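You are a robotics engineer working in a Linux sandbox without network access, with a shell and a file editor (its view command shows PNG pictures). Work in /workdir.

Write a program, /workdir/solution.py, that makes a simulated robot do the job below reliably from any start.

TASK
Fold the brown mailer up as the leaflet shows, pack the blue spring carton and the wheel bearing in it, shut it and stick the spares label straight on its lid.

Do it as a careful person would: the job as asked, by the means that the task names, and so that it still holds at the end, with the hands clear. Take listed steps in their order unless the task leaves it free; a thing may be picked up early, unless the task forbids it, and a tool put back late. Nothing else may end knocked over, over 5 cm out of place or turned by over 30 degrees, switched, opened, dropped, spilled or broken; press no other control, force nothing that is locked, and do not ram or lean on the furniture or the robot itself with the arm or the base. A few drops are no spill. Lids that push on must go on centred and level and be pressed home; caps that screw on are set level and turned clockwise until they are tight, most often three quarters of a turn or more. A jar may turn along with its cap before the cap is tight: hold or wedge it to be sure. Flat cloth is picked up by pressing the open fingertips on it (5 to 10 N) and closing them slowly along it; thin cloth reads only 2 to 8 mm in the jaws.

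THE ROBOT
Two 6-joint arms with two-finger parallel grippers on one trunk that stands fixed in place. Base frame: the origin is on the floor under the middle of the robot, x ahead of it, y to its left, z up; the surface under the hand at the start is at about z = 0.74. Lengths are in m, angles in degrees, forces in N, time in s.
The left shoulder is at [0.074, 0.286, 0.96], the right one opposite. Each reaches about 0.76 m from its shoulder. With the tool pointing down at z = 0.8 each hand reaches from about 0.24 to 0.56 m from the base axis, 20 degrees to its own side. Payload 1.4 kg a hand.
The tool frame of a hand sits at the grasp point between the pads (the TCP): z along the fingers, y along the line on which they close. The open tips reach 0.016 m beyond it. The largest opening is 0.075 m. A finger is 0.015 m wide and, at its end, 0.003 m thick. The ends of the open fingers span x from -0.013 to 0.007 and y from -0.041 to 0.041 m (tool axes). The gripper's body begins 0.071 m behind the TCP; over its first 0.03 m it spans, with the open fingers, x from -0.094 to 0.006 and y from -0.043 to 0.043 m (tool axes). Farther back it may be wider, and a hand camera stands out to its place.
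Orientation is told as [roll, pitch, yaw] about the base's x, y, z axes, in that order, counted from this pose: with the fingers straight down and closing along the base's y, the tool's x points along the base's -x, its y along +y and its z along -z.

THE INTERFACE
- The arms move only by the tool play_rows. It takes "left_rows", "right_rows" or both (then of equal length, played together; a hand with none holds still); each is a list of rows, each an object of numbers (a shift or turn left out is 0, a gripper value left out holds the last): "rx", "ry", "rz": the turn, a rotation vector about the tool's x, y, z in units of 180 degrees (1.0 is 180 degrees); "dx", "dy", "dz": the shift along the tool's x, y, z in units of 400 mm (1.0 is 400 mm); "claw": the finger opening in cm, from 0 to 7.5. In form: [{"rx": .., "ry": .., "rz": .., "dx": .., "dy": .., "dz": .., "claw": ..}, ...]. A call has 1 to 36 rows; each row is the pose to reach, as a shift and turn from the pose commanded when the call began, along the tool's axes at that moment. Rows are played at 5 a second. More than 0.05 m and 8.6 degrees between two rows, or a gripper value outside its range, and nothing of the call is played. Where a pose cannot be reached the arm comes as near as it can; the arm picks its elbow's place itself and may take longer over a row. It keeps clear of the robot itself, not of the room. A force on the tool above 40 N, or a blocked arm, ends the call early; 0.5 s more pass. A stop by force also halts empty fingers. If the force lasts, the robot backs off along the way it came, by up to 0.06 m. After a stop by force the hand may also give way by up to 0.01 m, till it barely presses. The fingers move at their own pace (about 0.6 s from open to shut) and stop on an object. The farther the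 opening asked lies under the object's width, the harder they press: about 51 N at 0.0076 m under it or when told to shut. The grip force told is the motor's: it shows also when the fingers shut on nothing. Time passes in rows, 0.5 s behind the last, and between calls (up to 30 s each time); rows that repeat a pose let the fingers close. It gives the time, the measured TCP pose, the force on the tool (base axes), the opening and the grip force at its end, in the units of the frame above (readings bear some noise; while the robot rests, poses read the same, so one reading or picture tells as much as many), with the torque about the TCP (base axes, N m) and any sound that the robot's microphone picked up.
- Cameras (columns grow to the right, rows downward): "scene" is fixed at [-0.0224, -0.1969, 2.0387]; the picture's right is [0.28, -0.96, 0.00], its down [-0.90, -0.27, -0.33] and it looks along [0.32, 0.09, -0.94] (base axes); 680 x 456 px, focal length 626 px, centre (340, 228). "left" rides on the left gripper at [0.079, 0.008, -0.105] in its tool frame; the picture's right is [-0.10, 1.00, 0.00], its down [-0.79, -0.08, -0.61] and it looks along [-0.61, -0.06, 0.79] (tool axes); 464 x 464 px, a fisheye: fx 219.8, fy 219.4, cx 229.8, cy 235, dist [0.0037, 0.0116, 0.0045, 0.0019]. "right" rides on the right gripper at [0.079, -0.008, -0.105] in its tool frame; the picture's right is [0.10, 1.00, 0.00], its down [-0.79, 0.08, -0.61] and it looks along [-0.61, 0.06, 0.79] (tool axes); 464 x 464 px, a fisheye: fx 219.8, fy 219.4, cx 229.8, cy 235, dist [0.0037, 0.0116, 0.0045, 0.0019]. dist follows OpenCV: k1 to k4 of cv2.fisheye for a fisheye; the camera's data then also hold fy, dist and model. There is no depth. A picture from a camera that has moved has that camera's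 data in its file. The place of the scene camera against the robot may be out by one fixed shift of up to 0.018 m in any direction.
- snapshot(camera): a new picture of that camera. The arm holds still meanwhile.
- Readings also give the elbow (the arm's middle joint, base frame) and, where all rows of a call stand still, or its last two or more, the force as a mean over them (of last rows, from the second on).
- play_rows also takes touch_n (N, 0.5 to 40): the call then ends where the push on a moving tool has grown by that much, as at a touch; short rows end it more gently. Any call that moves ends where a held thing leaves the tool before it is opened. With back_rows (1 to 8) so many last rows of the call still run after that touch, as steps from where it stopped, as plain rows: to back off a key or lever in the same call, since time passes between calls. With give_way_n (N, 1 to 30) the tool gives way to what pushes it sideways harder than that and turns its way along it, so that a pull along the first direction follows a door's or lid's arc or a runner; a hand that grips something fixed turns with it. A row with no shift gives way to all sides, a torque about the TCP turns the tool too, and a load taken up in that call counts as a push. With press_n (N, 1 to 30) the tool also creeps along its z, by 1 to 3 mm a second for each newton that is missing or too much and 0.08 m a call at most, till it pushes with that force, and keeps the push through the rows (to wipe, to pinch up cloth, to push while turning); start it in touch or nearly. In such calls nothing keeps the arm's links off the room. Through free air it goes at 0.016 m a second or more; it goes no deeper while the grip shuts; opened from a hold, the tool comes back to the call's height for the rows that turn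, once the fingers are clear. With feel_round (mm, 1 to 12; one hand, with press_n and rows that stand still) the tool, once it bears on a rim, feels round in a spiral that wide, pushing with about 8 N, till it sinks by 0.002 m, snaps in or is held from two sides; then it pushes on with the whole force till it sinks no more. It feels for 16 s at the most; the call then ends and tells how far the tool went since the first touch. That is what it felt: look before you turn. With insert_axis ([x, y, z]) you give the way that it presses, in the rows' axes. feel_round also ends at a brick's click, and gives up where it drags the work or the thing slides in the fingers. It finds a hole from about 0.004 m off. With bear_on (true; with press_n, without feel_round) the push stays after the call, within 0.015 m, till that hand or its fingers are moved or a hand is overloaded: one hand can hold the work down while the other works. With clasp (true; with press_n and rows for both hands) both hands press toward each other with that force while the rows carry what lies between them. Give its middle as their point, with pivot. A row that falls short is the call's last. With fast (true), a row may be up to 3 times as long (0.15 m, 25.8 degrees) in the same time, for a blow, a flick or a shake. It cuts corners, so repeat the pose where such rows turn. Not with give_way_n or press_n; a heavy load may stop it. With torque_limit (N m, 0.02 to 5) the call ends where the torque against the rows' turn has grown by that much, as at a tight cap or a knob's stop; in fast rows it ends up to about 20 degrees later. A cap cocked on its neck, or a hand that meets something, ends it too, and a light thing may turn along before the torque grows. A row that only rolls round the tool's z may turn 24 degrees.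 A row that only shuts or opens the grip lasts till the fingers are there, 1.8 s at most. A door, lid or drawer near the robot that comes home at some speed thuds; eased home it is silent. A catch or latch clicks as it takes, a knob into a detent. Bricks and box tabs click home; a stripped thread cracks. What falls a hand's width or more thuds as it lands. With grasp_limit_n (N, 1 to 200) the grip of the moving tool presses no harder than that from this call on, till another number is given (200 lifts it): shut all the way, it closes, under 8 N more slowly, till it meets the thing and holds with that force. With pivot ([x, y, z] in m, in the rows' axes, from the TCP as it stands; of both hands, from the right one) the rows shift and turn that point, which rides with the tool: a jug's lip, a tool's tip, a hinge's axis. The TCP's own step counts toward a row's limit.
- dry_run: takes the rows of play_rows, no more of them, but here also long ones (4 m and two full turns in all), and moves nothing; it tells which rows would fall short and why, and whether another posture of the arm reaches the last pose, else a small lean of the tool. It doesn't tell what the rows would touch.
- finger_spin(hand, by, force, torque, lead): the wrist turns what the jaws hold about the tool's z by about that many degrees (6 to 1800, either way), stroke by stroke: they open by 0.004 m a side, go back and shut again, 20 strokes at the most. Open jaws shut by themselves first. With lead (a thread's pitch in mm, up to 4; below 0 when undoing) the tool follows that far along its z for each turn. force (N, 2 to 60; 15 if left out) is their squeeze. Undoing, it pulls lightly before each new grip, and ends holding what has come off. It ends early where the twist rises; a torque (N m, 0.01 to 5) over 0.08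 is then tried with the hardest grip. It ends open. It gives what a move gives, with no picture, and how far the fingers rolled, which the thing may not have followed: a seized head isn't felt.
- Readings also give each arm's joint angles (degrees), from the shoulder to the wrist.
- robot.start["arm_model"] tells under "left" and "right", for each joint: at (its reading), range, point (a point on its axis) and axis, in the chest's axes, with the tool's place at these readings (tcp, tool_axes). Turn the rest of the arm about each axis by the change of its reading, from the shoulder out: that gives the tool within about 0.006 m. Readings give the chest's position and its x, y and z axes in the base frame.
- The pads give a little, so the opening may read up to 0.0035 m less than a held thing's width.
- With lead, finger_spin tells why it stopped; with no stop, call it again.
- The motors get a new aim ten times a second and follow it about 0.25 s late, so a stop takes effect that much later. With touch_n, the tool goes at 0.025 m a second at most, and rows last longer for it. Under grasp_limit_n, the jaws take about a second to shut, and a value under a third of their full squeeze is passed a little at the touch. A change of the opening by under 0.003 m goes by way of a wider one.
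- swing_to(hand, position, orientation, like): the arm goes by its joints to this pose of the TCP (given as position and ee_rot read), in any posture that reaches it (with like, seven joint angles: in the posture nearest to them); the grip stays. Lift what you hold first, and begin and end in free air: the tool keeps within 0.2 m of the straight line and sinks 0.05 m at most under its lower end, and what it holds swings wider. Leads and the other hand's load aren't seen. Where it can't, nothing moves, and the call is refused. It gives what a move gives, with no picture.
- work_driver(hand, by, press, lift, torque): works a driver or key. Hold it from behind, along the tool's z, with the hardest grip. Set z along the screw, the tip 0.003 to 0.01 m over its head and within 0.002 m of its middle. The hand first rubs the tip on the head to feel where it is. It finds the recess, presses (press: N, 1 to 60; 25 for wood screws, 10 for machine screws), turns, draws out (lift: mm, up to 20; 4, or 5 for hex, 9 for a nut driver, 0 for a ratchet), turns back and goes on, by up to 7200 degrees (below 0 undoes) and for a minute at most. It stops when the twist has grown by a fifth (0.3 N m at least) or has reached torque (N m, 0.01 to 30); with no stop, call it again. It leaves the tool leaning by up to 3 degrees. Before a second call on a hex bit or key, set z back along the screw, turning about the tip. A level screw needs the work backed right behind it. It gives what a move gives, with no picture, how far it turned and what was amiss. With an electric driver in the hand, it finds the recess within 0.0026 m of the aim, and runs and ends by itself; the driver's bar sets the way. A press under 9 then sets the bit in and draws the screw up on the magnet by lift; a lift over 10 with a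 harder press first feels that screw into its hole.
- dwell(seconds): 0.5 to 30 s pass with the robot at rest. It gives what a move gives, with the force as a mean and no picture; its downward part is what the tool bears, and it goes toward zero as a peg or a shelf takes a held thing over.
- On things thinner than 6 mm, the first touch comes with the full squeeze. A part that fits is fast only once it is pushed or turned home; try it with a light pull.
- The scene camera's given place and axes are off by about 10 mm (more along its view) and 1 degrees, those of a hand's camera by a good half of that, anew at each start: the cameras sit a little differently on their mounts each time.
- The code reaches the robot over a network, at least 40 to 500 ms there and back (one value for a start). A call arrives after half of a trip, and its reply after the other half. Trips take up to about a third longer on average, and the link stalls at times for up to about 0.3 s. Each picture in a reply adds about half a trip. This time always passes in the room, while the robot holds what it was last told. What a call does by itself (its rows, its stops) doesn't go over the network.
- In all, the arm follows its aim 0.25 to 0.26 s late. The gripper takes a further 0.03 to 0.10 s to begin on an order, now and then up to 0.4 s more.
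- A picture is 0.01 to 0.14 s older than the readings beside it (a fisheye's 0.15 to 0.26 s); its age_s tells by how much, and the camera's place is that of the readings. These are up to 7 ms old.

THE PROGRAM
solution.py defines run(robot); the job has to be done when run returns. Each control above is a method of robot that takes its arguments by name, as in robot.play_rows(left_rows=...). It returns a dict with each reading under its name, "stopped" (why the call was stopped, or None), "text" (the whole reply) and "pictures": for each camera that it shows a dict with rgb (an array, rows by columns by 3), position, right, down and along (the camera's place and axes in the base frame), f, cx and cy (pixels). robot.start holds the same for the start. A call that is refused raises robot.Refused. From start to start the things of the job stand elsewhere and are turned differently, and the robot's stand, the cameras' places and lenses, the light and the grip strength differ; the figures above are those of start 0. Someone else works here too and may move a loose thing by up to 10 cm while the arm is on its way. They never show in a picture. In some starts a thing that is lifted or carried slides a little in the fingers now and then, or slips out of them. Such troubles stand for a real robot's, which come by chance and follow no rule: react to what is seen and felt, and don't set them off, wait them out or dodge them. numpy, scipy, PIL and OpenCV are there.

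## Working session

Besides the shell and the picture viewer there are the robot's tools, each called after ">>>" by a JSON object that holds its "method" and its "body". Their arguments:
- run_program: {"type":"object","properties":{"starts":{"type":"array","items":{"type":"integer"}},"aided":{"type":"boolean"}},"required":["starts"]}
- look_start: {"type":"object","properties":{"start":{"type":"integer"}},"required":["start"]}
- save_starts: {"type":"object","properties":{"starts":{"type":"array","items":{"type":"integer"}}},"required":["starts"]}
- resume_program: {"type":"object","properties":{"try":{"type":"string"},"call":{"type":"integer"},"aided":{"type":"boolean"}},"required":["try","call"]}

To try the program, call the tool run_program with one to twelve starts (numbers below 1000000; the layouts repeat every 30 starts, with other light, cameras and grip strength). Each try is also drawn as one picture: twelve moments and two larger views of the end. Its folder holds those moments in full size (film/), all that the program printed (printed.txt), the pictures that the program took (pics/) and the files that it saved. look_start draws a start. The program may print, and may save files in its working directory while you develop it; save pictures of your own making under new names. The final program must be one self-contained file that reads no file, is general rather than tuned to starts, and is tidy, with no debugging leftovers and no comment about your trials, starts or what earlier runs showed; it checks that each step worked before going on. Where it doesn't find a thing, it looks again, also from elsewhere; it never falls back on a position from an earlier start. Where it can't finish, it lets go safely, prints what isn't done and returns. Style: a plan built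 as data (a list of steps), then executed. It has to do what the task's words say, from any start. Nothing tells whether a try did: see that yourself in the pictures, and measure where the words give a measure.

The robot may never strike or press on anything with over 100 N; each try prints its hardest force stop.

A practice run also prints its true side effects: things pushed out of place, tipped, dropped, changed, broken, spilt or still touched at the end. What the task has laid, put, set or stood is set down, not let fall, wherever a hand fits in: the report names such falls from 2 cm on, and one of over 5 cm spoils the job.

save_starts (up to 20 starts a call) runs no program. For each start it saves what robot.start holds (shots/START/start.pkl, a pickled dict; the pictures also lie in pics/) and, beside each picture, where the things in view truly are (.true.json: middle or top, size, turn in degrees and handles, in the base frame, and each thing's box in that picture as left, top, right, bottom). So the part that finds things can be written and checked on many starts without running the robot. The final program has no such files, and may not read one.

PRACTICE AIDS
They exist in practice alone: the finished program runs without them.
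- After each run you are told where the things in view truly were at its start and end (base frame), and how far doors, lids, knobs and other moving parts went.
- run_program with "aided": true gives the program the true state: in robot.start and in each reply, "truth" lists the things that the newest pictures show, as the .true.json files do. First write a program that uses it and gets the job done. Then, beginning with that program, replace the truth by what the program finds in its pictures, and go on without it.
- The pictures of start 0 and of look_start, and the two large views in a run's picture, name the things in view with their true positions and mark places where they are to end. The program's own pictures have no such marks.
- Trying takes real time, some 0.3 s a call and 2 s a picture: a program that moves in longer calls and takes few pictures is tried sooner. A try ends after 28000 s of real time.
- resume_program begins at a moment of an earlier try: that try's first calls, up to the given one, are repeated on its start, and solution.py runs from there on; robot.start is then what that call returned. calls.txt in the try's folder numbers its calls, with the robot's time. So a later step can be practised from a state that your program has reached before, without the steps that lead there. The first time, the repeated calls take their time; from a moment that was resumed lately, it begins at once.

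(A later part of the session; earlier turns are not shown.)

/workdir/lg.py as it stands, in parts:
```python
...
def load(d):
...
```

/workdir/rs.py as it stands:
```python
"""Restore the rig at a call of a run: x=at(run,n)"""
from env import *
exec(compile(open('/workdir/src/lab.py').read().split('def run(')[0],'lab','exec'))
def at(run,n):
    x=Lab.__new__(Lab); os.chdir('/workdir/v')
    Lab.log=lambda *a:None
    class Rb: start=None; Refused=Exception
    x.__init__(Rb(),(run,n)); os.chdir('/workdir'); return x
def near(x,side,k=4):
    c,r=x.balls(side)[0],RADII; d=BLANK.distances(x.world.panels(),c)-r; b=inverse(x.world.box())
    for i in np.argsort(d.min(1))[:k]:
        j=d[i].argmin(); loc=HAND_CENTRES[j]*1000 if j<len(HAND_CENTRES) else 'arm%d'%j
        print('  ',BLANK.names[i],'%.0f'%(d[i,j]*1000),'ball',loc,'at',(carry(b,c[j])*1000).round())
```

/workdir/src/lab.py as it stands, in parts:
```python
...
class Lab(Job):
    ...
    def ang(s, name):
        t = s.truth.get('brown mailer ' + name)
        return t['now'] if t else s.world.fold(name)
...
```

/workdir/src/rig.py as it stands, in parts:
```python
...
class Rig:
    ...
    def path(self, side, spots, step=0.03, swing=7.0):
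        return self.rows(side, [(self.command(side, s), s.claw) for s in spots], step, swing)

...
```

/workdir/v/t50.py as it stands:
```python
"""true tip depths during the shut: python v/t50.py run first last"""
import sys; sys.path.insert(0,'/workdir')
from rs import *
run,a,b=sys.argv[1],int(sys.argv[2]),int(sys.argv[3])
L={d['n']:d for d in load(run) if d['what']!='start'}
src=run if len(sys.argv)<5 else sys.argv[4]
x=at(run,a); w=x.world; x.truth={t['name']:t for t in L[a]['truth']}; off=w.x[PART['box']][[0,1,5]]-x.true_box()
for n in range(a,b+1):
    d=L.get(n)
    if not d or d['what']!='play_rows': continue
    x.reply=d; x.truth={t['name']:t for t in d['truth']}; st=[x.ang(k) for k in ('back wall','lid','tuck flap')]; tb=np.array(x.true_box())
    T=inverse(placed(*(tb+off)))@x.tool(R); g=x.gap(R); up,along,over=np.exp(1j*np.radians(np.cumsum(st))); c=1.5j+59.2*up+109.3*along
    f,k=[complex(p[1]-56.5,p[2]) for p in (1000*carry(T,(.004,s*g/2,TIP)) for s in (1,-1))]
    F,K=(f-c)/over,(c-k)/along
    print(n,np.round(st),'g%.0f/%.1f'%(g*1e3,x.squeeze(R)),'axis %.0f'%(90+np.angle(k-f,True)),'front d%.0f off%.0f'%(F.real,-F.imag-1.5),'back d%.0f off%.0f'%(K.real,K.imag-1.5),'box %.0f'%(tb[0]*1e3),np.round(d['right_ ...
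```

```bash
cd /workdir && cat src/rig.py
```

```text
# ---------------------------------------------------------- moving the hands

class Spot:
    """Where a hand is to be, what it pushes with there, how far it is open, and how the mailer then is."""

    def __init__(self, pose, point=(0, 0, TIP), force=(0, 0, 0), claw=None, box=None, folds=None, touch=()):
        self.pose, self.point, self.force = pose, np.asarray(point, float), np.asarray(force, float)
        self.claw, self.box, self.folds, self.touch = claw, box, folds or {}, touch


def other(side):
    return SIDES[1 - SIDES.index(side)]


class Rig:
    """The two arms and the cameras, commanded in true places."""

    def __init__(self, robot):
        self.robot, self.reply = robot, robot.start
        self.world = World(robot.start)
        self.aim = {s: self.joints(s) for s in SIDES}
        self.things, self.clicks = {}, 0
        self.whites = {camera: np.full(3, 255.0) for camera in robot.start["pictures"]}
        self.holder = self.held_box = self.load = self.station = self.label = None
        self.finished, self.places = set(), {}

    def joints(self, side):
        return self.world.chains[side].solve(tool_reading(self.reply, side))

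    def tool(self, side):
        return self.world.true_tool(side, self.joints(side))

    def gap(self, side):
        return self.reply[side + "_finger_gap"]

    def squeeze(self, side):
        return self.reply[side + "_gripper_force"]

    def command(self, side, spot, q=None):
        """Joint aims that put the hand on the spot, leaning into the spot's force."""
        q = self.world.readings_for(side, spot.pose) if q is None else q
        wrench = np.r_[spot.force, np.cross(spot.pose[:3, :3] @ spot.point, spot.force)]
        return q + np.degrees(self.world.chains[side].jacobian(q)[1].T @ wrench / STIFFNESS)

    def balls(self, side, q=None, gap=None, aim=None):
        """An arm's balls where they truly are, and where the robot's own guard takes them to be."""
        chain, gap = self.world.chains[side], self.gap(side) if gap is None else gap
        q, aim = (self.joints(side), self.aim[side]) if q is None else (q, q if aim is None else aim)
        return arm_balls(chain, q, self.world.true_tool(side, q), gap), arm_balls(chain, aim, chain.forward(aim), gap)

    def room(self, balls, mate, panels, touch=None):
        """The least distance from an arm to anything else, and to what.

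        At work (touch names the panels that the fingers may meet) the table and the fingers need less of it.
        """
        centres = balls[0]
        card, table = BLANK.distances(panels, centres) - RADII, centres[:, 2] - RADII - TABLE
        if touch is not None:
            lying = panels[:, 2, 2] > 0.995
            card += 0.012 * (lying[:, None] | IS_FINGER)
            card[np.outer(lying | [name in touch for name in BLANK.names], IS_FINGER)] = 1.0
            table = table[~IS_FINGER] + 0.012
        gaps = dict(zip(BLANK.names, card.min(1)), table=table.min(), trunk=min((trunk_distance(c) - RADII)[:-4].min() for c in balls))
        gaps.update({b.name: (b.distance(centres) - RADII + 0.012 * IS_FINGER * (b.name in (touch or ()))).min()
                     for b in self.things.values()})
        if mate is not None:
            gaps["other arm"] = min((cdist(own, others) - radii[:, None] - radii).min()
                                    for own, others, radii in zip(balls, mate, (RADII + 0.002, WIDE_RADII)))
        return min((gap, name) for name, gap in gaps.items())

    def reach(self, side, spot):
        """How well the joints allow a spot, a degree counting as 2 mm, and what limits it."""
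        chain, q = self.world.chains[side], self.world.readings_for(side, spot.pose)
        aim = self.command(side, spot, q) if spot.force.any() else q
        slack = np.minimum(chain.slack(q), chain.slack(aim)) - (0, 0, 12, 0, 10, 0)
        stretch = min(chain.spare(q), chain.spare(aim)) - 0.007
        return min((slack.min() * 0.002, f"joint {slack.argmin() + 1}"), (stretch, "full stretch")), q, aim

    def margin(self, side, spots, mate=None, least=-1.0):
        """How well a hand can work at these spots (m of room), and what limits it; gives up below least."""
        worst, gap, chain, postures = (1.0, ""), 0.03, self.world.chains[side], []
        for spot in spots:
            limit, q, aim = self.reach(side, spot)
            worst = min(worst, limit)
            postures.append((q, aim))
            if worst[0] < least:
                return worst
        for spot, (q, aim) in zip(spots, postures):
            gap = gap if spot.claw is None else spot.claw
            panels = self.world.supposing(spot.box, spot.folds)
            worst = min(worst, self.room(self.balls(side, q, gap, aim), mate, panels, spot.touch),
                        ((0.115 - apart(chain.forward(q), chain.forward(aim))[0]) / 2, "softness"))
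            if worst[0] < least:
                break
        return worst

    def rows(self, side, aims, step, swing, by_joints=False):
        """Rows through joint aims (each with its opening), at most step (m) and swing (degrees) apart."""
        chain, q, out = self.world.chains[side], self.aim[side], []
        for goal, claw in aims:
            goal = np.clip(goal, chain.limits[:, 0] + 1, chain.limits[:, 1] - 1)
            pose, end = chain.forward(q), chain.forward(goal)
            count = max(1, int(np.ceil(max(np.divide(apart(pose, end), (step, swing))))))
            while True:
                shares = np.arange(1, count + 1) / count
                poses = [chain.forward(q + s * (goal - q)) if by_joints else blend(pose, end, s) for s in shares]
                if all(d < min(0.049, 1.2 * step) and a < 8.4 for d, a in map(apart, [pose] + poses, poses)):
                    break
                count += 1
            out += [(p, claw) for p in poses]
            q = goal
        return out

    def play(self, paths, rest=1, **options):
        """Play rows for one hand or both; tells whether all of them were reached."""
        count = max(map(len, paths.values())) + rest
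        paths = {s: rows + rows[-1:] * (count - len(rows)) for s, rows in paths.items()}
        for first in range(0, count, 36):
            call = {}
            for side, rows in paths.items():
                call[side + "_rows"] = []
                for pose, claw in rows[first:first + 36]:
                    change = inverse(self.world.chains[side].forward(self.aim[side])) @ pose
                    values = (*change[:3, 3] / 0.4, *rotvec(change[:3, :3]) / np.pi)
                    row = dict(zip(("dx", "dy", "dz", "rx", "ry", "rz"), map(float, values)))
                    call[side + "_rows"].append(row if claw is None else {**row, "claw": float(claw) * 100})
            aims = {s: self.world.chains[s].solve(rows[first:first + 36][-1][0]) for s, rows in paths.items()}
            if not self.heed(self.robot.play_rows(**call, **options), aims):
                return False
        return True

    def heed(self, reply, aims):
        """Take in a reply. A stop makes both hands forget their aims, so the one that stood still gets its own back."""
        still = {s: q for s, q in self.aim.items() if s not in aims}
        short = [s for s in SIDES if reply["stopped"] or any(k.startswith(s + " hand out of reach") for k in reply)]
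        self.reply, self.clicks = reply, self.clicks + reply.get("heard", "").count("click")
        self.aim.update({**aims, **{s: self.joints(s) for s in short}})
        if reply["stopped"] and len(still) == 1 and self.holder and self.holder.side in still:
            self.play({s: self.rows(s, [(q, None)], 0.02, 5) for s, q in still.items()}, 0)
        return not short

    def dwell(self, seconds):
        self.heed(self.robot.dwell(seconds=seconds), {})

    def path(self, side, spots, step=0.03, swing=7.0):
        return self.rows(side, [(self.command(side, s), s.claw) for s in spots], step, swing)

    def move(self, side, spots, step=0.03, swing=7.0, rest=1, **options):
        return self.play({side: self.path(side, spots, step, swing)}, rest, **options)

    def trace(self, side, spots, lead=(0, 0, 0)):
        """Go through spots one by one, aiming ahead by a lead that grows with how far the hand falls short."""
        for spot in spots:
            ahead = copy(spot)
            ahead.pose = frame(None, lead) @ spot.pose
            self.move(side, [ahead], 0.006, 3, 2)
            lead = np.clip(lead + 0.6 * (carry(spot.pose, spot.point) - carry(self.tool(side), spot.point)), -0.01, 0.01)
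        return lead

    def route(self, side, goal, gap, clear):
        """Joint postures that lead a hand through free air to the goal, or None."""
        chain, start = self.world.chains[side], self.joints(side)
        mate, panels = self.balls(other(side)), self.world.panels()

        def room(q):
            return self.room(self.balls(side, q, gap), mate, panels)[0]

        ends = [(chain.forward(q), room(q)) for q in (start, goal)]

        def free(a, b):
            for share in np.linspace(0, 1, int(np.abs(b - a).max() / 3) + 2)[1:]:
                q = a + share * (b - a)
                need = min(clear, *(r - 0.002 + 0.25 * apart(pose, chain.forward(q))[0] for pose, r in ends))
                if room(q) < need:
                    return False
            return True

        def lifted(q, lift, draw, aside=0.0):
            pose = chain.forward(q)
            q = chain.solve(frame(None, (0, -SIGN[side] * aside, lift) - draw * pose[:3, 2]) @ pose)
            return np.clip(q, chain.limits[:, 0] + 4, chain.limits[:, 1] - 4)

        if free(start, goal):
            return [goal]
        ways = [*product((0.0, 0.04, 0.09, 0.16, 0.24), (0.0, 0.05, 0.11)), (0.0, 0.0, 0.1), (0.04, 0.0, 0.1)]
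        outs = [q for q in (lifted(start, *w) for w in ways) if free(start, q)]
        ins = [q for q in (lifted(goal, *w) for w in ways) if free(q, goal)]
        home = chain.solve(parking(side))
        for via in ([], [lifted((start + home) / 2, 0.1, 0)], [home]):
            for legs in sorted(([a, *via, b] for a in outs for b in ins),
                               key=lambda legs: np.abs(np.diff([start, *legs, goal], axis=0)).sum())[:60]:
                if all(map(free, legs, legs[1:])):
                    return legs + [goal]
        return None

    def travel(self, side, spot, rest=2, **options):
        """Take a hand to a spot through free air."""
        gap = max(self.gap(side), spot.claw or 0)
        for clear in (0.03, 0.014, 0.005):
            legs = self.route(side, self.command(side, spot), gap, clear)
            if legs:
                return self.play({side: self.rows(side, [(q, spot.claw) for q in legs], 0.04, 8.0, True)}, rest, **options)
        return False

    def shoot(self, camera):
        shot = Shot(self.robot.snapshot(camera=camera)["pictures"][camera], camera, self.world)
        self.world.arrive(shot)
        return self.prepare(shot)

    def prepare(self, shot):
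        """Give a picture its true place and its white, and rule out the arms in it."""
        shot.pose = self.world.camera(shot)
        for side in SIDES:
            chain, (centres, _) = self.world.chains[side], self.balls(side)
            shot.hide(centres, RADII + (0.001 if side == shot.camera else 0.01))
            shot.hide(np.linspace(centres[-1], chain.points[1], 7), np.full(7, 0.055))
        if self.whites[shot.camera].max() > 240:
            self.whites[shot.camera] = min(self.whites[shot.camera], shot.table_colour(), key=np.sum)
        shot.balance(self.whites[shot.camera])
        return shot


def parking(side):
    return frame(attitude(-40 * SIGN[side], -15, 0), (0.33, -0.5 * SIGN[side], 0.96))
```

```bash
cd /workdir && for r in 052_start3:500 052_start6:463 052_start8:424 052_start14:394; do run=${r%:*}; a=${r#*:}; echo $run; python v/t50.py $run $a $((a+62)) 2>&1 | awk '$0 !~ /off[0-9][0-9]/ || NR>900' | cut -c1-110 | head -34; done
```

```text
052_start3
500 [91. -1. 49.] g0/39.4 axis 90 front d37 off-36 back d2 off-52 box 433 [1. 1. 0.]
501 [91. -1. 49.] g0/39.5 axis 90 front d37 off-36 back d2 off-52 box 433 [ 1.  1. -1.]
519 [91. 40. 86.] g44/1.1 axis 93 front d33 off0 back d22 off0 box 433 [-2. -0.  2.]
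520 [91. 46. 95.] g44/1.9 axis 95 front d30 off-0 back d31 off1 box 434 [-2.  1.  5.]
522 [ 91.  47. 114.] g44/2.0 axis 97 front d30 off-2 back d41 off4 box 435 [-5.  1.  3.]
523 [ 91.  50. 116.] g44/1.2 axis 98 front d30 off-1 back d43 off3 box 435 [-4.  2.  3.]
525 [ 91.  57. 116.] g44/1.4 axis 107 front d30 off-1 back d42 off4 box 438 [-2.  0.  2.]
526 [ 91.  64. 116.] g44/0.3 axis 116 front d31 off-1 back d41 off4 box 438 [-3.  1.  2.]
527 [ 91.  68. 116.] g44/0.6 axis 122 front d33 off-0 back d40 off4 box 438 [-1.  0.  2.]
536 [84.  2. 40.] g60/0.2 axis -90 front d154 off-160 back d-12 off-268 box 435 [-2.  2. -2.]
Traceback (most recent call last):
  File "/workdir/v/t50.py", line 12, in <module>
    T=inverse(placed(*(tb+off)))@x.tool(R); g=x.gap(R); up,along,over=np.exp(1j*np.radians(np.cumsum(st))); c=
                       ~~^~~~
TypeError: unsupported operand type(s) for +: 'NoneType' and 'float'
052_start6
463 [86.  1. 51.] g0/44.3 axis 18 front d33 off-48 back d15 off-57 box 415 [ 1.  0. -0.]
464 [86.  1. 51.] g0/44.6 axis 18 front d33 off-48 back d15 off-57 box 415 [ 1.  1. -0.]
482 [91. 40. 86.] g45/0.7 axis 94 front d33 off1 back d23 off1 box 414 [-2. -0.  3.]
483 [91. 47. 96.] g44/1.3 axis 96 front d28 off-0 back d32 off3 box 414 [-2. -0.  3.]
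485 [ 91.  49. 107.] g44/1.5 axis 96 front d28 off-1 back d38 off3 box 415 [-5. -0.  4.]
486 [ 91.  52. 112.] g44/1.7 axis 98 front d28 off-1 back d42 off3 box 415 [-3.  1.  3.]
488 [ 91.  56. 114.] g44/1.6 axis 107 front d29 off-1 back d40 off5 box 415 [-2.  1.  2.]
489 [ 91.  60. 115.] g44/1.1 axis 116 front d34 off-1 back d40 off3 box 415 [-3. -0.  2.]
490 [ 91.  64. 116.] g44/0.6 axis 122 front d35 off-1 back d39 off3 box 415 [-3. -0.  2.]
499 [84.  2. 42.] g61/0.1 axis 270 front d148 off-148 back d-7 off-255 box 415 [-0.  1. -1.]
Traceback (most recent call last):
  File "/workdir/v/t50.py", line 12, in <module>
    T=inverse(placed(*(tb+off)))@x.tool(R); g=x.gap(R); up,along,over=np.exp(1j*np.radians(np.cumsum(st))); c=
                       ~~^~~~
TypeError: unsupported operand type(s) for +: 'NoneType' and 'float'
052_start8
424 [87.  0. 50.] g0/45.6 axis 18 front d39 off-46 back d10 off-59 box 440 [ 1.  1. -2.]
425 [87.  0. 50.] g0/45.6 axis 18 front d39 off-46 back d10 off-59 box 440 [ 1.  0. -0.]
443 [91. 39. 84.] g44/1.1 axis 94 front d35 off1 back d21 off-0 box 442 [-2. -1.  3.]
444 [91. 48. 93.] g44/1.1 axis 96 front d29 off0 back d30 off1 box 442 [-2.  0.  4.]
446 [ 91.  48. 109.] g44/2.0 axis 97 front d29 off-0 back d38 off3 box 442 [-5. -0.  3.]
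447 [ 91.  48. 118.] g44/1.8 axis 99 front d34 off0 back d43 off1 box 442 [-2.  1.  3.]
449 [ 91.  45. 127.] g44/1.1 axis 109 front d45 off1 back d45 off0 box 442 [-1.  1.  2.]
450 [ 91.  40. 131.] g44/1.7 axis 120 front d57 off-1 back d45 off-1 box 442 [0. 0. 1.]
451 [ 91.  40. 130.] g44/1.9 axis 127 front d61 off-5 back d45 off-2 box 442 [ 0. -1.  3.]
453 [ 91.  29. 113.] g61/5.4 axis 97 front d67 off-6 back d54 off-6 box 429 [ 2. -1.  5.]
454 [ 91.  38. 124.] g60/3.2 axis 98 front d66 off0 back d67 off-5 box 429 [ 2. -2.  7.]
455 [ 91.  53. 127.] g60/3.0 axis 97 front d51 off7 back d68 off-6 box 429 [ 2. -2.  7.]
456 [ 91.  45. 118.] g60/1.2 axis 96 front d49 off3 back d57 off-1 box 419 [-3. -1.  2.]
457 [ 91.  45. 118.] g60/1.1 axis 96 front d49 off4 back d57 off-1 box 419 [-1. -2.  2.]
459 [ 91.  45. 118.] g60/1.1 axis 96 front d49 off4 back d57 off-1 box 419 [-2. -2.  2.]
460 [91. 32. 93.] g60/0.0 axis 94 front d50 off2 back d28 off0 box 419 [-2. -0. -1.]
461 [84.  2. 42.] g60/0.0 axis 270 front d122 off-109 back d-16 off-204 box 419 [ 0. -1.  1.]
467 [91. 31. 76.] g56/0.1 axis 100 front d56 off8 back d-2 off-2 box 422 [-1. -1.  3.]
479 [91. 34. 93.] g56/0.2 axis 99 front d48 off2 back d23 off1 box 454 [-2.  0.  2.]
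481 [91. 38. 98.] g44/0.1 axis 93 front d34 off2 back d27 off-0 box 454 [-1.  0.  1.]
482 [ 91.  43. 112.] g44/0.6 axis 96 front d34 off1 back d38 off1 box 455 [-4. -1.  1.]
484 [ 91.  42. 122.] g44/1.2 axis 98 front d34 off1 back d42 off4 box 455 [-3. -1.  2.]
485 [ 91.  42. 124.] g44/1.2 axis 101 front d41 off1 back d44 off0 box 455 [ 0. -0.  1.]
052_start14
394 [87.  1. 48.] g0/44.0 axis 90 front d32 off-53 back d16 off-60 box 432 [ 1.  1. -2.]
395 [87.  1. 48.] g0/44.2 axis 90 front d32 off-53 back d16 off-60 box 432 [ 0.  1. -0.]
413 [91. 40. 86.] g44/1.2 axis 92 front d33 off1 back d23 off0 box 433 [-3. -2.  3.]
414 [91. 47. 93.] g44/0.8 axis 95 front d29 off-0 back d30 off2 box 433 [-2.  1.  3.]
416 [ 91.  49. 110.] g44/1.8 axis 95 front d29 off-1 back d40 off2 box 433 [-4.  0.  3.]
417 [ 91.  50. 116.] g44/1.4 axis 97 front d31 off-1 back d44 off1 box 433 [-2.  0.  3.]
419 [ 91.  53. 116.] g44/1.0 axis 106 front d35 off-1 back d42 off1 box 433 [-1.  0.  2.]
420 [ 91.  60. 116.] g44/1.5 axis 115 front d36 off-0 back d41 off1 box 433 [-3.  1.  1.]
421 [ 91.  63. 116.] g44/0.8 axis 121 front d38 off0 back d39 off1 box 433 [-1.  0.  1.]
426 [91. 49. 54.] g60/0.1 axis 93 front d53 off8 back d5 off2 box 432 [-0. -1. -1.]
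427 [91. 49. 54.] g60/0.0 axis 93 front d53 off9 back d5 off2 box 432 [ 1.  1. -1.]
429 [84. 49. 54.] g60/0.0 axis 93 front d72 off-6 back d0 off-17 box 432 [ 1.  0. -1.]
430 [84.  2. 40.] g60/0.1 axis 269 front d112 off-103 back d-19 off-191 box 432 [-4.  3. -1.]
436 [91. 51. 64.] g57/0.3 axis 97 front d35 off2 back d22 off9 box 432 [-1.  0. -0.]
```

```bash
cd /workdir && for r in 052_start3:508 052_start6:471 052_start8:432 052_start14:402 052_start2:416; do run=${r%:*}; a=${r#*:}; echo $run; python v/t50.py $run $((a-8)) $((a+12)) 2>&1 | tail -n +5 | cut -c1-110 | awk 'NR<=7 || NR>=12' ; done; cat > v/t51.py <<'E'
"""wing maxima and rest: python v/t51.py runs"""
import sys; sys.path.insert(0,'/workdir')
from rs import *
for run in sys.argv[1:]:
    L=[d for d in load(run) if d['what']!='start' and d.get('truth')]
    x=at(run,L[5]['n']); out={}
    for d in L:
        x.truth={t['name']:t for t in d['truth']}
        try:
            for k in ('left lid wing','right lid wing','tuck flap','lid'): out.setdefault(k,[]).append((x.ang(k),d['n']))
        except Exception as e: pass
    m=[n for a,n in out['lid'] if a and a>44 and n>300]
    s=''
    for k in ('left lid wing','right lid wing'):
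        v=[(a,n) for a,n in out[k] if a is not None]
        s+=' %s max %.0f@%d at shut %s'%(k,*max(v),[round(a) for a,n in v if m and n==m[0]])
    print(run,s)
E
python v/t51.py 052_start{2,3,6,8,14} 042_start{1,5}
```

```text
052_start3
506 [91.  7. 54.] g56/0.1 axis 99 front d31 off2 back d-23 off31 box 433 [3. 2. 0.]
507 [91. 11. 67.] g56/0.0 axis 100 front d34 off2 back d-15 off24 box 433 [2. 1. 3.]
508 [91. 24. 75.] g56/0.1 axis 100 front d33 off2 back d2 off21 box 433 [2. 1. 2.]
510 [91. 24. 75.] g56/0.0 axis 100 front d33 off2 back d2 off21 box 433 [1. 0. 2.]
512 [91. 24. 75.] g56/0.1 axis 100 front d33 off2 back d2 off21 box 433 [ 1. -0.  2.]
513 [91. 24. 75.] g56/0.1 axis 100 front d33 off2 back d2 off21 box 433 [2. 0. 1.]
514 [91. 24. 75.] g56/0.2 axis 100 front d33 off2 back d2 off21 box 433 [1. 1. 2.]
520 [91. 46. 95.] g44/1.9 axis 95 front d30 off-0 back d31 off1 box 434 [-2.  1.  5.]
052_start6
469 [86.  9. 63.] g56/0.0 axis 99 front d38 off3 back d-25 off23 box 415 [1. 0. 2.]
470 [87. 13. 75.] g56/0.1 axis 99 front d39 off2 back d-12 off18 box 415 [2. 1. 2.]
471 [91. 22. 83.] g56/0.1 axis 99 front d38 off2 back d5 off16 box 415 [2. 2. 3.]
473 [91. 22. 83.] g56/0.1 axis 99 front d38 off2 back d5 off16 box 415 [-0.  1.  3.]
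475 [91. 22. 83.] g56/0.0 axis 99 front d38 off2 back d5 off16 box 415 [2. 0. 3.]
476 [91. 22. 83.] g56/0.0 axis 99 front d38 off2 back d6 off16 box 414 [2. 1. 2.]
477 [91. 22. 83.] g56/0.0 axis 99 front d38 off2 back d6 off16 box 414 [1. 0. 2.]
483 [91. 47. 96.] g44/1.3 axis 96 front d28 off-0 back d32 off3 box 414 [-2. -0.  3.]
052_start8
430 [87. 10. 64.] g56/0.1 axis 100 front d36 off2 back d-22 off24 box 440 [ 2. -0.  2.]
431 [88. 14. 75.] g56/0.1 axis 100 front d38 off2 back d-12 off19 box 440 [2. 1. 2.]
432 [91. 23. 83.] g56/0.0 axis 100 front d37 off2 back d6 off16 box 440 [1. 1. 4.]
434 [91. 23. 83.] g56/0.0 axis 100 front d37 off2 back d6 off16 box 440 [ 0. -1.  3.]
436 [91. 23. 83.] g56/0.2 axis 100 front d37 off2 back d6 off16 box 440 [2. 0. 3.]
437 [91. 23. 83.] g56/0.1 axis 100 front d37 off2 back d6 off16 box 440 [1. 1. 1.]
438 [91. 23. 83.] g56/0.2 axis 100 front d38 off2 back d6 off16 box 440 [ 1. -1.  3.]
444 [91. 48. 93.] g44/1.1 axis 96 front d29 off0 back d30 off1 box 442 [-2.  0.  4.]
052_start14
400 [87.  9. 60.] g56/0.1 axis 99 front d41 off1 back d-26 off21 box 432 [1. 0. 0.]
401 [87. 13. 71.] g56/0.0 axis 99 front d42 off1 back d-15 off16 box 432 [2. 1. 1.]
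402 [91. 21. 79.] g56/0.0 axis 99 front d41 off2 back d3 off13 box 432 [2. 1. 1.]
404 [91. 22. 79.] g56/0.2 axis 99 front d41 off2 back d3 off13 box 432 [2. 1. 3.]
406 [91. 22. 79.] g56/0.1 axis 99 front d41 off2 back d3 off13 box 432 [1. 2. 2.]
407 [91. 22. 79.] g56/0.1 axis 99 front d41 off2 back d3 off13 box 432 [1. 0. 3.]
408 [91. 22. 79.] g56/0.1 axis 98 front d41 off2 back d3 off13 box 432 [0. 0. 2.]
414 [91. 47. 93.] g44/0.8 axis 95 front d29 off-0 back d30 off2 box 433 [-2.  1.  3.]
052_start2
414 [86.  7. 58.] g56/0.0 axis 99 front d45 off2 back d-33 off18 box 441 [2. 1. 1.]
415 [86. 10. 71.] g56/0.1 axis 99 front d51 off2 back d-23 off8 box 441 [2. 1. 2.]
416 [91. 14. 81.] g56/0.1 axis 99 front d51 off2 back d-4 off4 box 441 [2. 2. 2.]
418 [91. 14. 82.] g56/0.2 axis 99 front d51 off2 back d-4 off4 box 441 [2. 0. 2.]
420 [91. 14. 82.] g56/0.0 axis 99 front d51 off2 back d-4 off4 box 441 [1. 2. 1.]
421 [91. 14. 82.] g56/0.1 axis 99 front d52 off2 back d-4 off4 box 441 [ 1. -0.  1.]
422 [91. 14. 82.] g56/0.0 axis 99 front d52 off2 back d-4 off4 box 441 [1. 1. 2.]
428 [91. 12. 58.] g45/4.6 axis 102 front d17 off-61 back d41 off-3 box 426 [1. 1. 5.]
052_start2  left lid wing max 160@378 at shut [] right lid wing max 167@402 at shut []
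052_start3  left lid wing max 165@470 at shut [94] right lid wing max 172@492 at shut [98]
052_start6  left lid wing max 164@433 at shut [94] right lid wing max 172@456 at shut [97]
052_start8  left lid wing max 168@394 at shut [95] right lid wing max 169@418 at shut [96]
052_start14  left lid wing max 172@361 at shut [98] right lid wing max 168@386 at shut [96]
042_start1  left lid wing max 168@321 at shut [96] right lid wing max 169@343 at shut [96]
042_start5  left lid wing max 168@330 at shut [97] right lid wing max 171@352 at shut [98]
```

```bash
cd /workdir && cat src/moves.py
```

```text
# ------------------------------------------------------------- working the card

SURPRISE = 45.0


class Fail(Exception):
    """A step can't be done."""


def need(thing, trouble):
    if thing is None:
        raise Fail(trouble)
    return thing


class Hands(Rig):
    """The moves that the steps of the job are made of."""

    def choose(self, options, judge, enough=0.025, least=0.002):
        """The first option with room enough, else the one with the most; None if none has any."""
        best, most = None, (least, "none")
        for option in options:
            room = judge(option, most[0])
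            if room[0] > most[0]:
                best, most = option, room
            if room[0] >= enough:
                break
        self.chosen = most
        return best

    @staticmethod
    def worst(least, *tests):
        """The least room of several tests, taken in turn till one falls below least."""
        out = (1.0, "")
        for test in tests:
            out = min(out, test())
            if out[0] < least:
                break
        return out

    @contextmanager
    def without(self, *names):
        """Leave these things out of account for a while."""
        things = self.things
        self.things = {name: thing for name, thing in things.items() if name not in names}
        try:
            yield
        finally:
            self.things = things

    def balls_at(self, side, spot, gap=0.003):
        return self.balls(side, self.world.readings_for(side, spot.pose), spot.claw or gap, self.command(side, spot))

    def fits(self, boxes, folds=None):
        """The least distance of the mailer, at these places, from the other things."""
        rims = np.vstack([BLANK.rim(self.world.supposing(box, folds or {}))[::2] for box in boxes])
        return min([(trunk_distance(rims).min(), "trunk")] + [(b.distance(rims).min(), b.name) for b in self.things.values()])

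    def on_table(self, points):
        """How far points lie inside the table's near and left edges."""
        return ((points - self.things["wall"].pose[:3, 3])[..., :2] * (1, -1)).min(-1)

    def pick_up_way(self, box, name, sides, enough=0.025, least=0.002):
        """The stance in which a hand can pick up a flat flap, if there is one."""
        def judge(stance, least):
            spots = Site(box, stance).pick_up_path()
            tip = Site(box, stance).spot(LENGTH[name] + 6, 0).pose[:3, 3]
            return min(self.margin(stance.side, spots, None, least), (2 * self.on_table(tip), "table's edge"))

        alongs = (35, -35, 60, -60) if name == "front wall" else (0,)
        return self.choose(self.stances(name, (-15, -25, -5), alongs, sides), judge, enough, least)

    def site(self, stance):
        return Site(self.world.box(), stance)

    def stances(self, name, pitches, alongs=(0,), sides=SIDES):
        return [Stance(s, name, f, p, a) for p, a, s, f in product(pitches, alongs, sides, (1, -1))]

    def look(self, camera, touching=False):
        """Take a picture and fit the mailer and the arm to it; unless a hand is on it, the mailer may be far from where it was."""
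        shot = self.shoot(camera)
        self.fit(shot, touching)
        return shot

    def fit(self, shot, touching=False):
        world = self.world
        fit = follow_edges(world, shot)
        if fit.share < 0.93 or fit.surprise > SURPRISE:
            fits = [fit, follow_edges(world.loosened(0.002, 1, 5), shot), follow_edges(world.loosened(0.003, 1, 2, shot.camera), shot)]
            if (fit.share < 0.8 or fit.surprise > SURPRISE) and not (touching or self.holder):
                x = world.moved(locate(shot, mailer_looks(world), world.box(), 0.13, 40, 2).pose)
                fits += [follow_edges(w, shot, x, 10) for w in (world, world.loosened(0.05, 15, 2))]
            fit = max(fits, key=lambda f: (f.count > 25) * f.share - f.surprise / SURPRISE / 10)
        shot.fit, shot.found = fit, fit.count > 25 and fit.share > 0.68
        if shot.found:
            world.absorb(fit.x, fit.cov)
            shot.pose = world.camera(shot)
        return shot.found

    def inspect(self, camera, *names):
        """Look at the mailer, and take these panels to stand at other angles where that suits the picture clearly better."""
        shot = self.look(camera)

        def gain(shape):
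            change = (silhouette(shot, self.world.supposing(None, shape)) - outline) * shot.card
            return change.sum() - 0.5 * np.abs(change).sum()

        for name in names:
            outline = silhouette(shot, self.world.panels())
            best = max((s for s in shapes(name) if any(abs(s[n] - self.world.fold(n)) > 10 for n in s)), key=gain)
            if gain(best) > (25 if camera == "scene" else 150):
                self.expect(best, 8)
                self.fit(shot)
        return shot

    def expect(self, folds, spread):
        for name, angle in folds.items():
            self.world.put_fold(name, angle, spread)

    def go(self, side, spot, rest=2):
        """Travel to a spot; a hand that doesn't get away is first drawn back, then lifted."""
        for up, back in ((0, 0), (10, 40), (60, 0)):
            if up:
                self.move(side, [self.shifted(side, up, back)], 0.02)
            if self.travel(side, spot, rest):
                return
        raise Fail(f"the {side} hand can't get to its place")

    def arrive(self, side, place, thing=None):
        """Go to a spot that is given against the mailer or another thing, and see from there that it hasn't moved."""
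        spot = place()
        self.go(side, spot)
        if thing is None:
            self.find_mailer(side)
        elif not self.see(thing, self.look(side)):
            raise Fail(f"the {thing} isn't where it was")
        if np.greater(apart(place().pose, spot.pose), (0.028, 15)).any() or apart(self.tool(side), spot.pose)[0] > 0.045:
            raise Fail(f"the {thing or 'mailer'} has moved")

    def park(self, side):
        if apart(self.tool(side), parking(side))[0] > 0.05:
            self.go(side, Spot(parking(side)), 0)

    def shifted(self, side, up=0.0, back=0.0, claw=None):
        """The hand's present pose, raised and drawn back along its fingers (mm)."""
        tool = self.tool(side)
        return Spot(frame(None, (up * UP - back * tool[:3, 2]) / 1000) @ tool, claw=None if claw is None else claw / 1000)

    def insist(self, side, spots, *args, **options):
        """A move through which the card may spring from between the fingers, which stops a call."""
        for spot in spots:
            self.move(side, [spot], *args, **options) or self.move(side, [spot], *args, **options)

    def holds_card(self, side):
        return 0.001 < self.gap(side) < 0.005

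    def holds_wall(self, side):
        return 0.005 < self.gap(side) < 0.012

    def prise(self, stance, first, last):
        """Pinch a flat flap's edge against a finger pressed on its crease, and tilt it up a little; tells whether the edge was caught."""
        side, caught = stance.side, False
        self.arrive(side, lambda: self.site(stance).prising(14, first, 74, claw=74))
        site = self.site(stance)
        if self.move(side, [site.prising(0, first, 74), site.prising(0, first, 74, 21)], 0.006, 2.5):
            self.move(side, [site.prising(0, first, 70, 21, 0)], rest=4, grasp_limit_n=16)
            for angle in (8, last):
                if self.gap(side) > 0.04 and self.squeeze(side) > 3:
                    caught = angle == last
                    self.move(side, [site.prising(0, angle, self.gap(side) * 1000, 22.5 - 0.19 * angle)], 0.012, 5, 0)
        self.move(side, [self.shifted(side, 3, 0, 74), self.shifted(side, 3, 12), self.shifted(side, 10, 30)], 0.015, 4)
        self.world.loosen_box(0.004, 1.5)
        self.expect({stance.name: max(5.0 * caught, self.world.fold(stance.name))}, 4)
        return caught

    def scoop(self, stance):
        """Slide the lower finger under a prised flap's edge, shut, and turn the flap up."""
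        side = stance.side
        self.arrive(side, lambda: self.site(stance).scooping(-14, 14))
        self.move(side, [self.site(stance).scooping(-8, 4.5)], 0.004, 2.5)
        self.look(side)
        site, radius = self.site(stance), LENGTH[stance.name] - 11
        self.move(side, [site.scooping(8, 4, 1), site.scooping(14, 4.5, 1)], 0.004, 2.5)
        self.move(side, [site.spot(radius * 0.83, radius * 0.6, SCOOP_LEAN, claw=0)], rest=4, grasp_limit_n=200)
        if self.holds_card(side):
            self.move(side, [site.on(a, radius, 4) for a in steps(LOWEST, 72, 10)], 0.015)
            self.expect({stance.name: 30}, 8)
        self.move(side, [site.on(42, radius, 1), site.on(42, radius, claw=36), site.on(42, 75)], 0.015)
        self.world.loosen_box(0.008, 2.5)

    def grasp(self, stance):
        """Take a raised flap deep between the fingers."""
        side = stance.side
        self.arrive(side, lambda: self.site(stance).on(max(LOWEST, self.world.fold(stance.name)), 74, claw=SCOOP_GAP, folds={}))
        site, angle = self.site(stance), max(LOWEST, self.world.fold(stance.name))
        self.move(side, [site.on(angle, 70, folds={}), site.on(angle, folds={})], 0.012)
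        self.move(side, [site.on(angle, claw=0)], rest=4, grasp_limit_n=200)
        if not self.holds_card(side):
            raise Fail(f"the {side} hand missed the {stance.name}")
        self.holder, self.held_box = stance, site.box
        return site, angle

    def bend(self, site, first, last, press=4.0):
        return self.move(site.stance.side, [site.on(a, press=press) for a in steps(first, last, 10)], 0.015, rest=2)

    def release(self, site, angle):
        self.move(site.stance.side, [site.on(angle, DEEP + 2, claw=36), site.on(angle, 76)], 0.012)
        self.holder = None

    def handle_now(self, stance, lowest, back=0.0, claw=None):
        """The spot that takes the tuck flap where it stands on the lid, the fingers being turned up at least so far."""
        wall, lid, flap = map(self.world.fold, ("back wall", "lid", "tuck flap"))
        return handle(self.world.box(), stance, wall, lag=max(flap, lowest - wall - lid), lid=lid, back=back, claw=claw, flap=flap)

    def seize(self, stance, lowest):
        """Take the tuck flap on the lifted lid."""
        side = stance.side
        self.arrive(side, lambda: self.handle_now(stance, lowest, 55, 50))
        self.move(side, [self.handle_now(stance, lowest, 45), self.handle_now(stance, lowest)], 0.012)
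        self.move(side, [self.handle_now(stance, lowest, claw=0)], rest=4, grasp_limit_n=200)
        if not self.holds_card(side):
            raise Fail(f"the {side} hand missed the tuck flap")
        self.holder, self.held_box = stance, self.world.box()

    def take_handle(self, stance):
        """Take the tuck flap and hold the back wall upright by it."""
        self.seize(stance, 105)
        first = self.handle_now(stance, 105)
        first.force = -5 * UP
        self.move(stance.side, [first], rest=1)
        self.world.loosen_box(0.006, 1.5)

    def take_wall(self, stance):
        """Take the mailer by a finished side wall."""
        side = stance.side
        self.arrive(side, lambda: astride(self.world.box(), stance, 58, claw=40))
        box = self.world.box()
        self.move(side, [astride(box, stance, 50), astride(box, stance)], 0.012)
        self.move(side, [astride(box, stance, claw=0)], rest=7, grasp_limit_n=20)
        if not self.holds_wall(side):
            raise Fail(f"the {side} hand missed the side wall")
        self.holder, self.held_box = stance, box
        self.world.loosen_box(0.002, 1)

    def hold(self, stance):
        """See to it that the mailer is held down by this hand and panel."""
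        if self.holder and self.holder[:2] != stance[:2]:
            self.let_go()
        if not self.holder:
            self.park(other(stance.side))
            {"tuck flap": self.take_handle, "front wall": self.grasp}.get(stance.name, self.take_wall)(stance)
            self.steady()

    def steady(self):
        """Press the held mailer down, see where it has come to lie, and bring its wall upright there."""
        self.hold_down()
        self.look("scene")
        slid = carry(inverse(self.held_box), self.world.box()[:3, 3])[1]
        if abs(slid) > 0.002 and self.holder.name == "tuck flap":
            self.held_box = self.held_box @ frame(None, (0, slid, 0))
            self.hold_down()

    def hold_down(self, press=6.0, wall=UPRIGHT):
        self.move(self.holder.side, [holding(self.held_box, self.holder, press, wall)], 0.012, 5, 2)
        if self.holder.name == "tuck flap":
            self.expect({"back wall": wall - 3, "lid": 3, "tuck flap": self.holder.lag}, 3)
        if press:
            self.check_hold()

    def check_hold(self):
        if self.gap(self.holder.side) < 0.001:
            raise Fail("the mailer has slipped from the fingers")

    def let_go(self):
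        side, stance = self.holder.side, self.holder
        self.hold_down(0)
        if stance.name == "front wall":
            self.release(Site(self.held_box, stance), UPRIGHT)
        elif stance.name != "tuck flap":
            self.move(side, [astride(self.held_box, stance, 2, claw=36), astride(self.held_box, stance, 58)], 0.012)
        else:
            self.move(side, [handle(self.held_box, stance, claw=56, back=3), handle(self.held_box, stance, back=55)], 0.012)
            self.expect({"back wall": 84, "lid": 2}, 4)
            self.expect({"tuck flap": stance.lag - 7}, 8)
            self.world.loosen_box(0.006, 2)
        self.holder = None
        self.world.loosen_box(0.002, 1)

    def back_off(self, side):
        """Open a hand that holds the mailer, draw it out of whatever it is in, and park it."""
        if apart(self.tool(side), parking(side))[0] > 0.05:
            if self.gap(side) > 0.001 and self.squeeze(side) > 2:
                self.insist(side, [self.shifted(side), self.shifted(side, claw=min(self.gap(side) * 1000 + 25, 74))], 0.012, rest=3)
            self.insist(side, [self.shifted(side, 8, 45)], 0.015, grasp_limit_n=200)
            self.park(side)

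    def shift_box(self, goal):
        """The holding hand slides the mailer to another place."""
        motion = goal @ inverse(self.world.box())
        if np.greater(apart(goal, self.world.box()), (0.008, 3)).any():
            start, self.held_box = self.held_box, motion @ self.held_box
            way = [raised(blend(start, self.held_box, s), 2) for s in np.linspace(0, 1, 5)]
            self.move(self.holder.side, [holding(b, self.holder) for b in way + [self.held_box]], 0.015, 5)
            self.world.put_box(*goal[:2, 3], heading(goal), 0.007, 3)
            self.steady()

    def sweep_path(self, box, name, stick, last, folds=None):
        return [sweeping(self.world, box, name, stick, a, 26 * (a == 0), folds=folds) for a in steps(0, last, 42)]

    def sweep(self, side, name, stick, last, push, nudges=0):
        """Push an ear or a wing round with the shut fingers, far enough for it to stay square."""
        def spot(angle, off=0.0, force=0.0):
            return sweeping(self.world, self.world.box(), name, stick, angle, off, force)

        self.arrive(side, lambda: spot(self.world.fold(name), 26))
        first = self.world.fold(name)
        self.move(side, [spot(first, 16), spot(first, 2)], 0.012)
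        self.move(side, [spot(a, 0, push) for a in steps(first, 120, 12)], 0.012, 5, 0)
        self.move(side, [spot(a, 0, push) for a in steps(120, last, 12)[1:]], 0.012, 5, 0 if nudges else 12)
        self.trace(side, [spot(last, 0, push)] * nudges)
        self.move(side, [spot(a) for a in steps(last, 80, 14)] + [spot(80, 8)], 0.02, rest=0)
        self.move(side, [self.shifted(side, 30, 25)], 0.02)
        self.expect({name: settled(last)}, 5)
        self.world.loosen_box(0.003, 1.5)
        self.inspect(side, name)
```

```bash
cd /workdir && grep -n "ITEMS\s*=\|PACKED\s*=\|PACKED,\|PACK_PITCH" src/*.py | head -5; sed -n 1,75p src/mailer.py; cat src/plan.py
```

```text
src/close.py:40:        packing = [Spot(packed_pose(box, name, 0, PACKED[name]) @ grip_on(name, 0, PACK_PITCH), claw=0.047, box=box) for name in ITEMS]
src/close.py:72:            grip = self.grip_for(name, (PACK_PITCH,), lambda yaw: [packed_pose(box, name, yaw, across)])
src/find.py:5:ITEMS = {"carton": (0.085, 0.045, 0.019), "bearing": (0.047, 0.047, 0.017)}
src/moves0.py:161:ITEMS = {"carton": (0.085, 0.045, 0.019), "bearing": (0.047, 0.047, 0.017)}
src/opening.py:191:            return self.margin("left", [Spot(pose @ g, claw=0.074, touch=()) for g in (grip, grip_on(name, yaw, PACK_PITCH))], None, least)


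# -------------------------------------------------------------- the mailer

CARD = 0.003


def both_halves(half):
    return half + [(-x, y) for x, y in half[::-1]]


def die_line():
    """Each panel of the blank: parent, a point on its crease, the way it runs, outline (mm).

    The mailer's own frame: x to its right, y toward its lid, z up from under its floor.
    """
    panels = {
        "floor": (None, (0, 0), (0, 1), both_halves([(93.3, -56.5), (93.3, 56.5)])),
        "front wall": ("floor", (0, -56.5), (0, -1), both_halves(
            [(3, -106.5), (8, -110.5), (10, -115.5), (90, -115.5), (90, -56.5)])),
        "back wall": ("floor", (0, 56.5), (0, 1), both_halves([(90, 56.5), (90, 115.7)])),
        "lid": ("back wall", (0, 115.7), (0, 1), both_halves([(82, 115.7), (82, 225)])),
        "tuck flap": ("lid", (0, 225), (0, 1), both_halves([(77, 225), (77, 260), (72, 273), (60, 279)])),
    }
    ear = [(90, 60), (139, 61), (142, 64), (142, 99), (118, 111.5), (90, 113)]
    inner = [(159.2, 53.4), (217, 52), (217, 41), (221.5, 40), (221.5, 20), (217, 19)]
    sides = {
        "front ear": ("front wall", (90, -85), [(x, -y) for x, y in ear]),
        "back ear": ("back wall", (90, 85), ear),
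        "outer wall": ("floor", (93.3, 0), [(93.3, -58), (152.4, -58), (152.4, 58), (93.3, 58)]),
        "wall top": ("outer wall", (152.4, 0), [(152.4, -53.5), (159.2, -53.4), (159.2, 53.4), (152.4, 53.5)]),
        "inner wall": ("wall top", (159.2, 0), inner + [(x, -y) for x, y in inner[::-1]]),
        "lid wing": ("lid", (82, 170), [(82, 118), (100, 126), (118, 143), (132, 168), (132, 203), (82, 219)]),
    }
    for side, sign in (("left", -1), ("right", 1)):
        for name, (parent, (x, y), outline) in sides.items():
            parent = f"{side} {parent}" if parent in sides else parent
            panels[f"{side} {name}"] = (parent, (sign * x, y), (sign, 0), [(sign * a, b) for a, b in outline])
    return panels


class Blank:
    """The mailer as panels on creases, with points along the panels' edges."""

    def __init__(self):
        panels = die_line()
        self.names = list(panels)
        self.index = {name: k for k, name in enumerate(self.names)}
        self.parents = [self.index.get(p[0]) for p in panels.values()]
        self.pivots = np.array([(*p[1], 1.5) for p in panels.values()]) / 1000
        self.runs = np.array([(*p[2], 0.0) for p in panels.values()])
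        self.axes = np.cross(self.runs, UP)
        self.outlines = [np.array(p[3], float) / 1000 for p in panels.values()]
        self.moved_by = np.eye(len(panels), dtype=bool)
        for k, parent in enumerate(self.parents):
            if parent is not None:
                self.moved_by[k] |= self.moved_by[parent]
        self.chart = np.full((1201, 1201), -1, np.int32)
        for k, outline in enumerate(self.outlines):
            cv2.fillPoly(self.chart, [np.round(outline * 2000 + 600).astype(np.int32)], k)
        hulls = [ConvexHull(outline).equations for outline in self.outlines]
        self.hulls = np.array([np.resize(hull, (max(map(len, hulls)), 3)) for hull in hulls])
        edges = [(k, *e) for k, outline in enumerate(self.outlines) for e in self.along(outline)]
        self.owner = np.array([e[0] for e in edges])
        self.points = np.array([e[1] for e in edges])
        self.normals = np.array([e[2] for e in edges])
        self.neighbour = self.panel_at(self.points + 0.0008 * self.normals)

    @staticmethod
    def along(outline, step=0.005):
        after = np.roll(outline, -1, 0)
        sense = np.sign((outline[:, 0] * after[:, 1] - outline[:, 1] * after[:, 0]).sum())
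        for a, b in zip(outline, after):
            count = int(np.linalg.norm(b - a) / step)
            way = unit(b - a)


# -------------------------------------------------------------------- the plan

Step = namedtuple("Step", "words action check panels", defaults=[()])
TRIES = 5

ASIDE = [Step(f"get the {name} out of the way", (Job.put_aside, name), (Job.is_aside, name)) for name in ITEMS]
PRESENT = Step("bring the mailer to where it can be shut", (Job.present_for_packing,), (Job.is_at, "packing"))


def folding(words, action, panel, angle, *others):
    """A step that is done once a panel stands at this angle at least."""
    return Step(words, action, (Job.stands, panel, angle), (panel, *others))


def side_stage(side):
    wall = f"{side} outer wall"
    return [Step(f"bring the {side} side within reach", (Job.present, side), (Job.is_at, side)),
            *(folding(f"fold the {side} {end} ear in", (Job.fold_ear, side, end), f"{side} {end} ear", 75) for end in ("front", "back")),
            folding(f"crease the {side} side", (Job.crease_side, side), wall, 12),
            Step(f"roll the {side} wall over the ears", (Job.roll_side, side), (Job.is_rolled, side), [wall]),
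            Step(f"click the {side} wall's tabs home", (Job.latch_side, side), (Job.is_finished, side), [wall])]


# Each stage is a list of steps. After a mishap its steps are gone through again, and those whose check holds are skipped.
PLAN = [
    [Step("find the things", (Job.survey,), (Job.has_station,))],
    [*ASIDE,
     Step("push the blank within reach", (Job.push_blank,), (Job.within_reach,)),
     Step("pick the tuck flap up", (Job.pick_up, "tuck flap", "left"), (Job.has_handle,), ["tuck flap"]),
     Step("draw the blank to where there is room", (Job.drag,), (Job.is_at_station,), ["tuck flap"]),
     folding("pick the front wall up", (Job.pick_up, "front wall", *SIDES), "front wall", RAISED),
     folding("stand the front wall up", (Job.raise_front,), "front wall", 80),
     folding("stand the back wall up", (Job.raise_back,), "back wall", 73, "lid", "tuck flap")],
    [*ASIDE, *side_stage("right")],
    side_stage("left"),
    [PRESENT,
     *(Step(f"pack the {name}", (Job.pack, name), (Job.is_packed, name)) for name in ITEMS),
     Step("see that both lie in the mailer", (Job.inspect_contents,), (Job.is_finished, "carton"))],
    [PRESENT,
     folding("fold the lid's left wing in", (Job.fold_wing, "left"), "left lid wing", 84),
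     folding("bend the tuck flap", (Job.bend_flap,), "tuck flap", 42),
     folding("fold the lid's right wing in", (Job.fold_wing, "right"), "right lid wing", 84)],
    [folding("shut the lid", (Job.shut,), "lid", 84, "tuck flap")],
    [Step("take the label", (Job.take_label,), (Job.has_label,)),
     Step("lay the label on the lid", (Job.lay_label,), (Job.is_finished, "label")),
     Step("press the label down", (Job.press_label,), (Job.is_finished, "pressing")),
     Step("see that the label sits straight", (Job.inspect_label,), (Job.is_finished, "inspection"))],
]


def perform(job, step):
    """Do a step unless it is done; once more if it didn't take."""
    (action, *arguments), (check, *conditions) = step.action, step.check
    for _ in range(2):
        if check(job, *conditions):
            return
        print(step.words)
        action(job, *arguments)
    if not check(job, *conditions):
        raise Fail("it didn't take")


def complete(job, stage):
    """Work through a stage, beginning anew after a mishap; gives the steps that are left undone."""
    left = stage
    for attempt in range(TRIES):
        try:
            if attempt:
                job.recover(left[0].panels)
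            for number, step in enumerate(stage):
                left = stage[number:]
                perform(job, step)
            return []
        except (Fail, job.robot.Refused) as trouble:
            print(f"Trouble while trying to {left[0].words}: {trouble}")
    return left


def execute(job, plan):
    for number, stage in enumerate(plan):
        left = complete(job, stage)
        if left:
            with suppress(Fail, job.robot.Refused):
                job.clear_hands()
            print("Not done:", "; ".join(step.words for step in chain(left, *plan[number + 1:])))
            return
    print("The mailer is packed, shut and labelled.")
```

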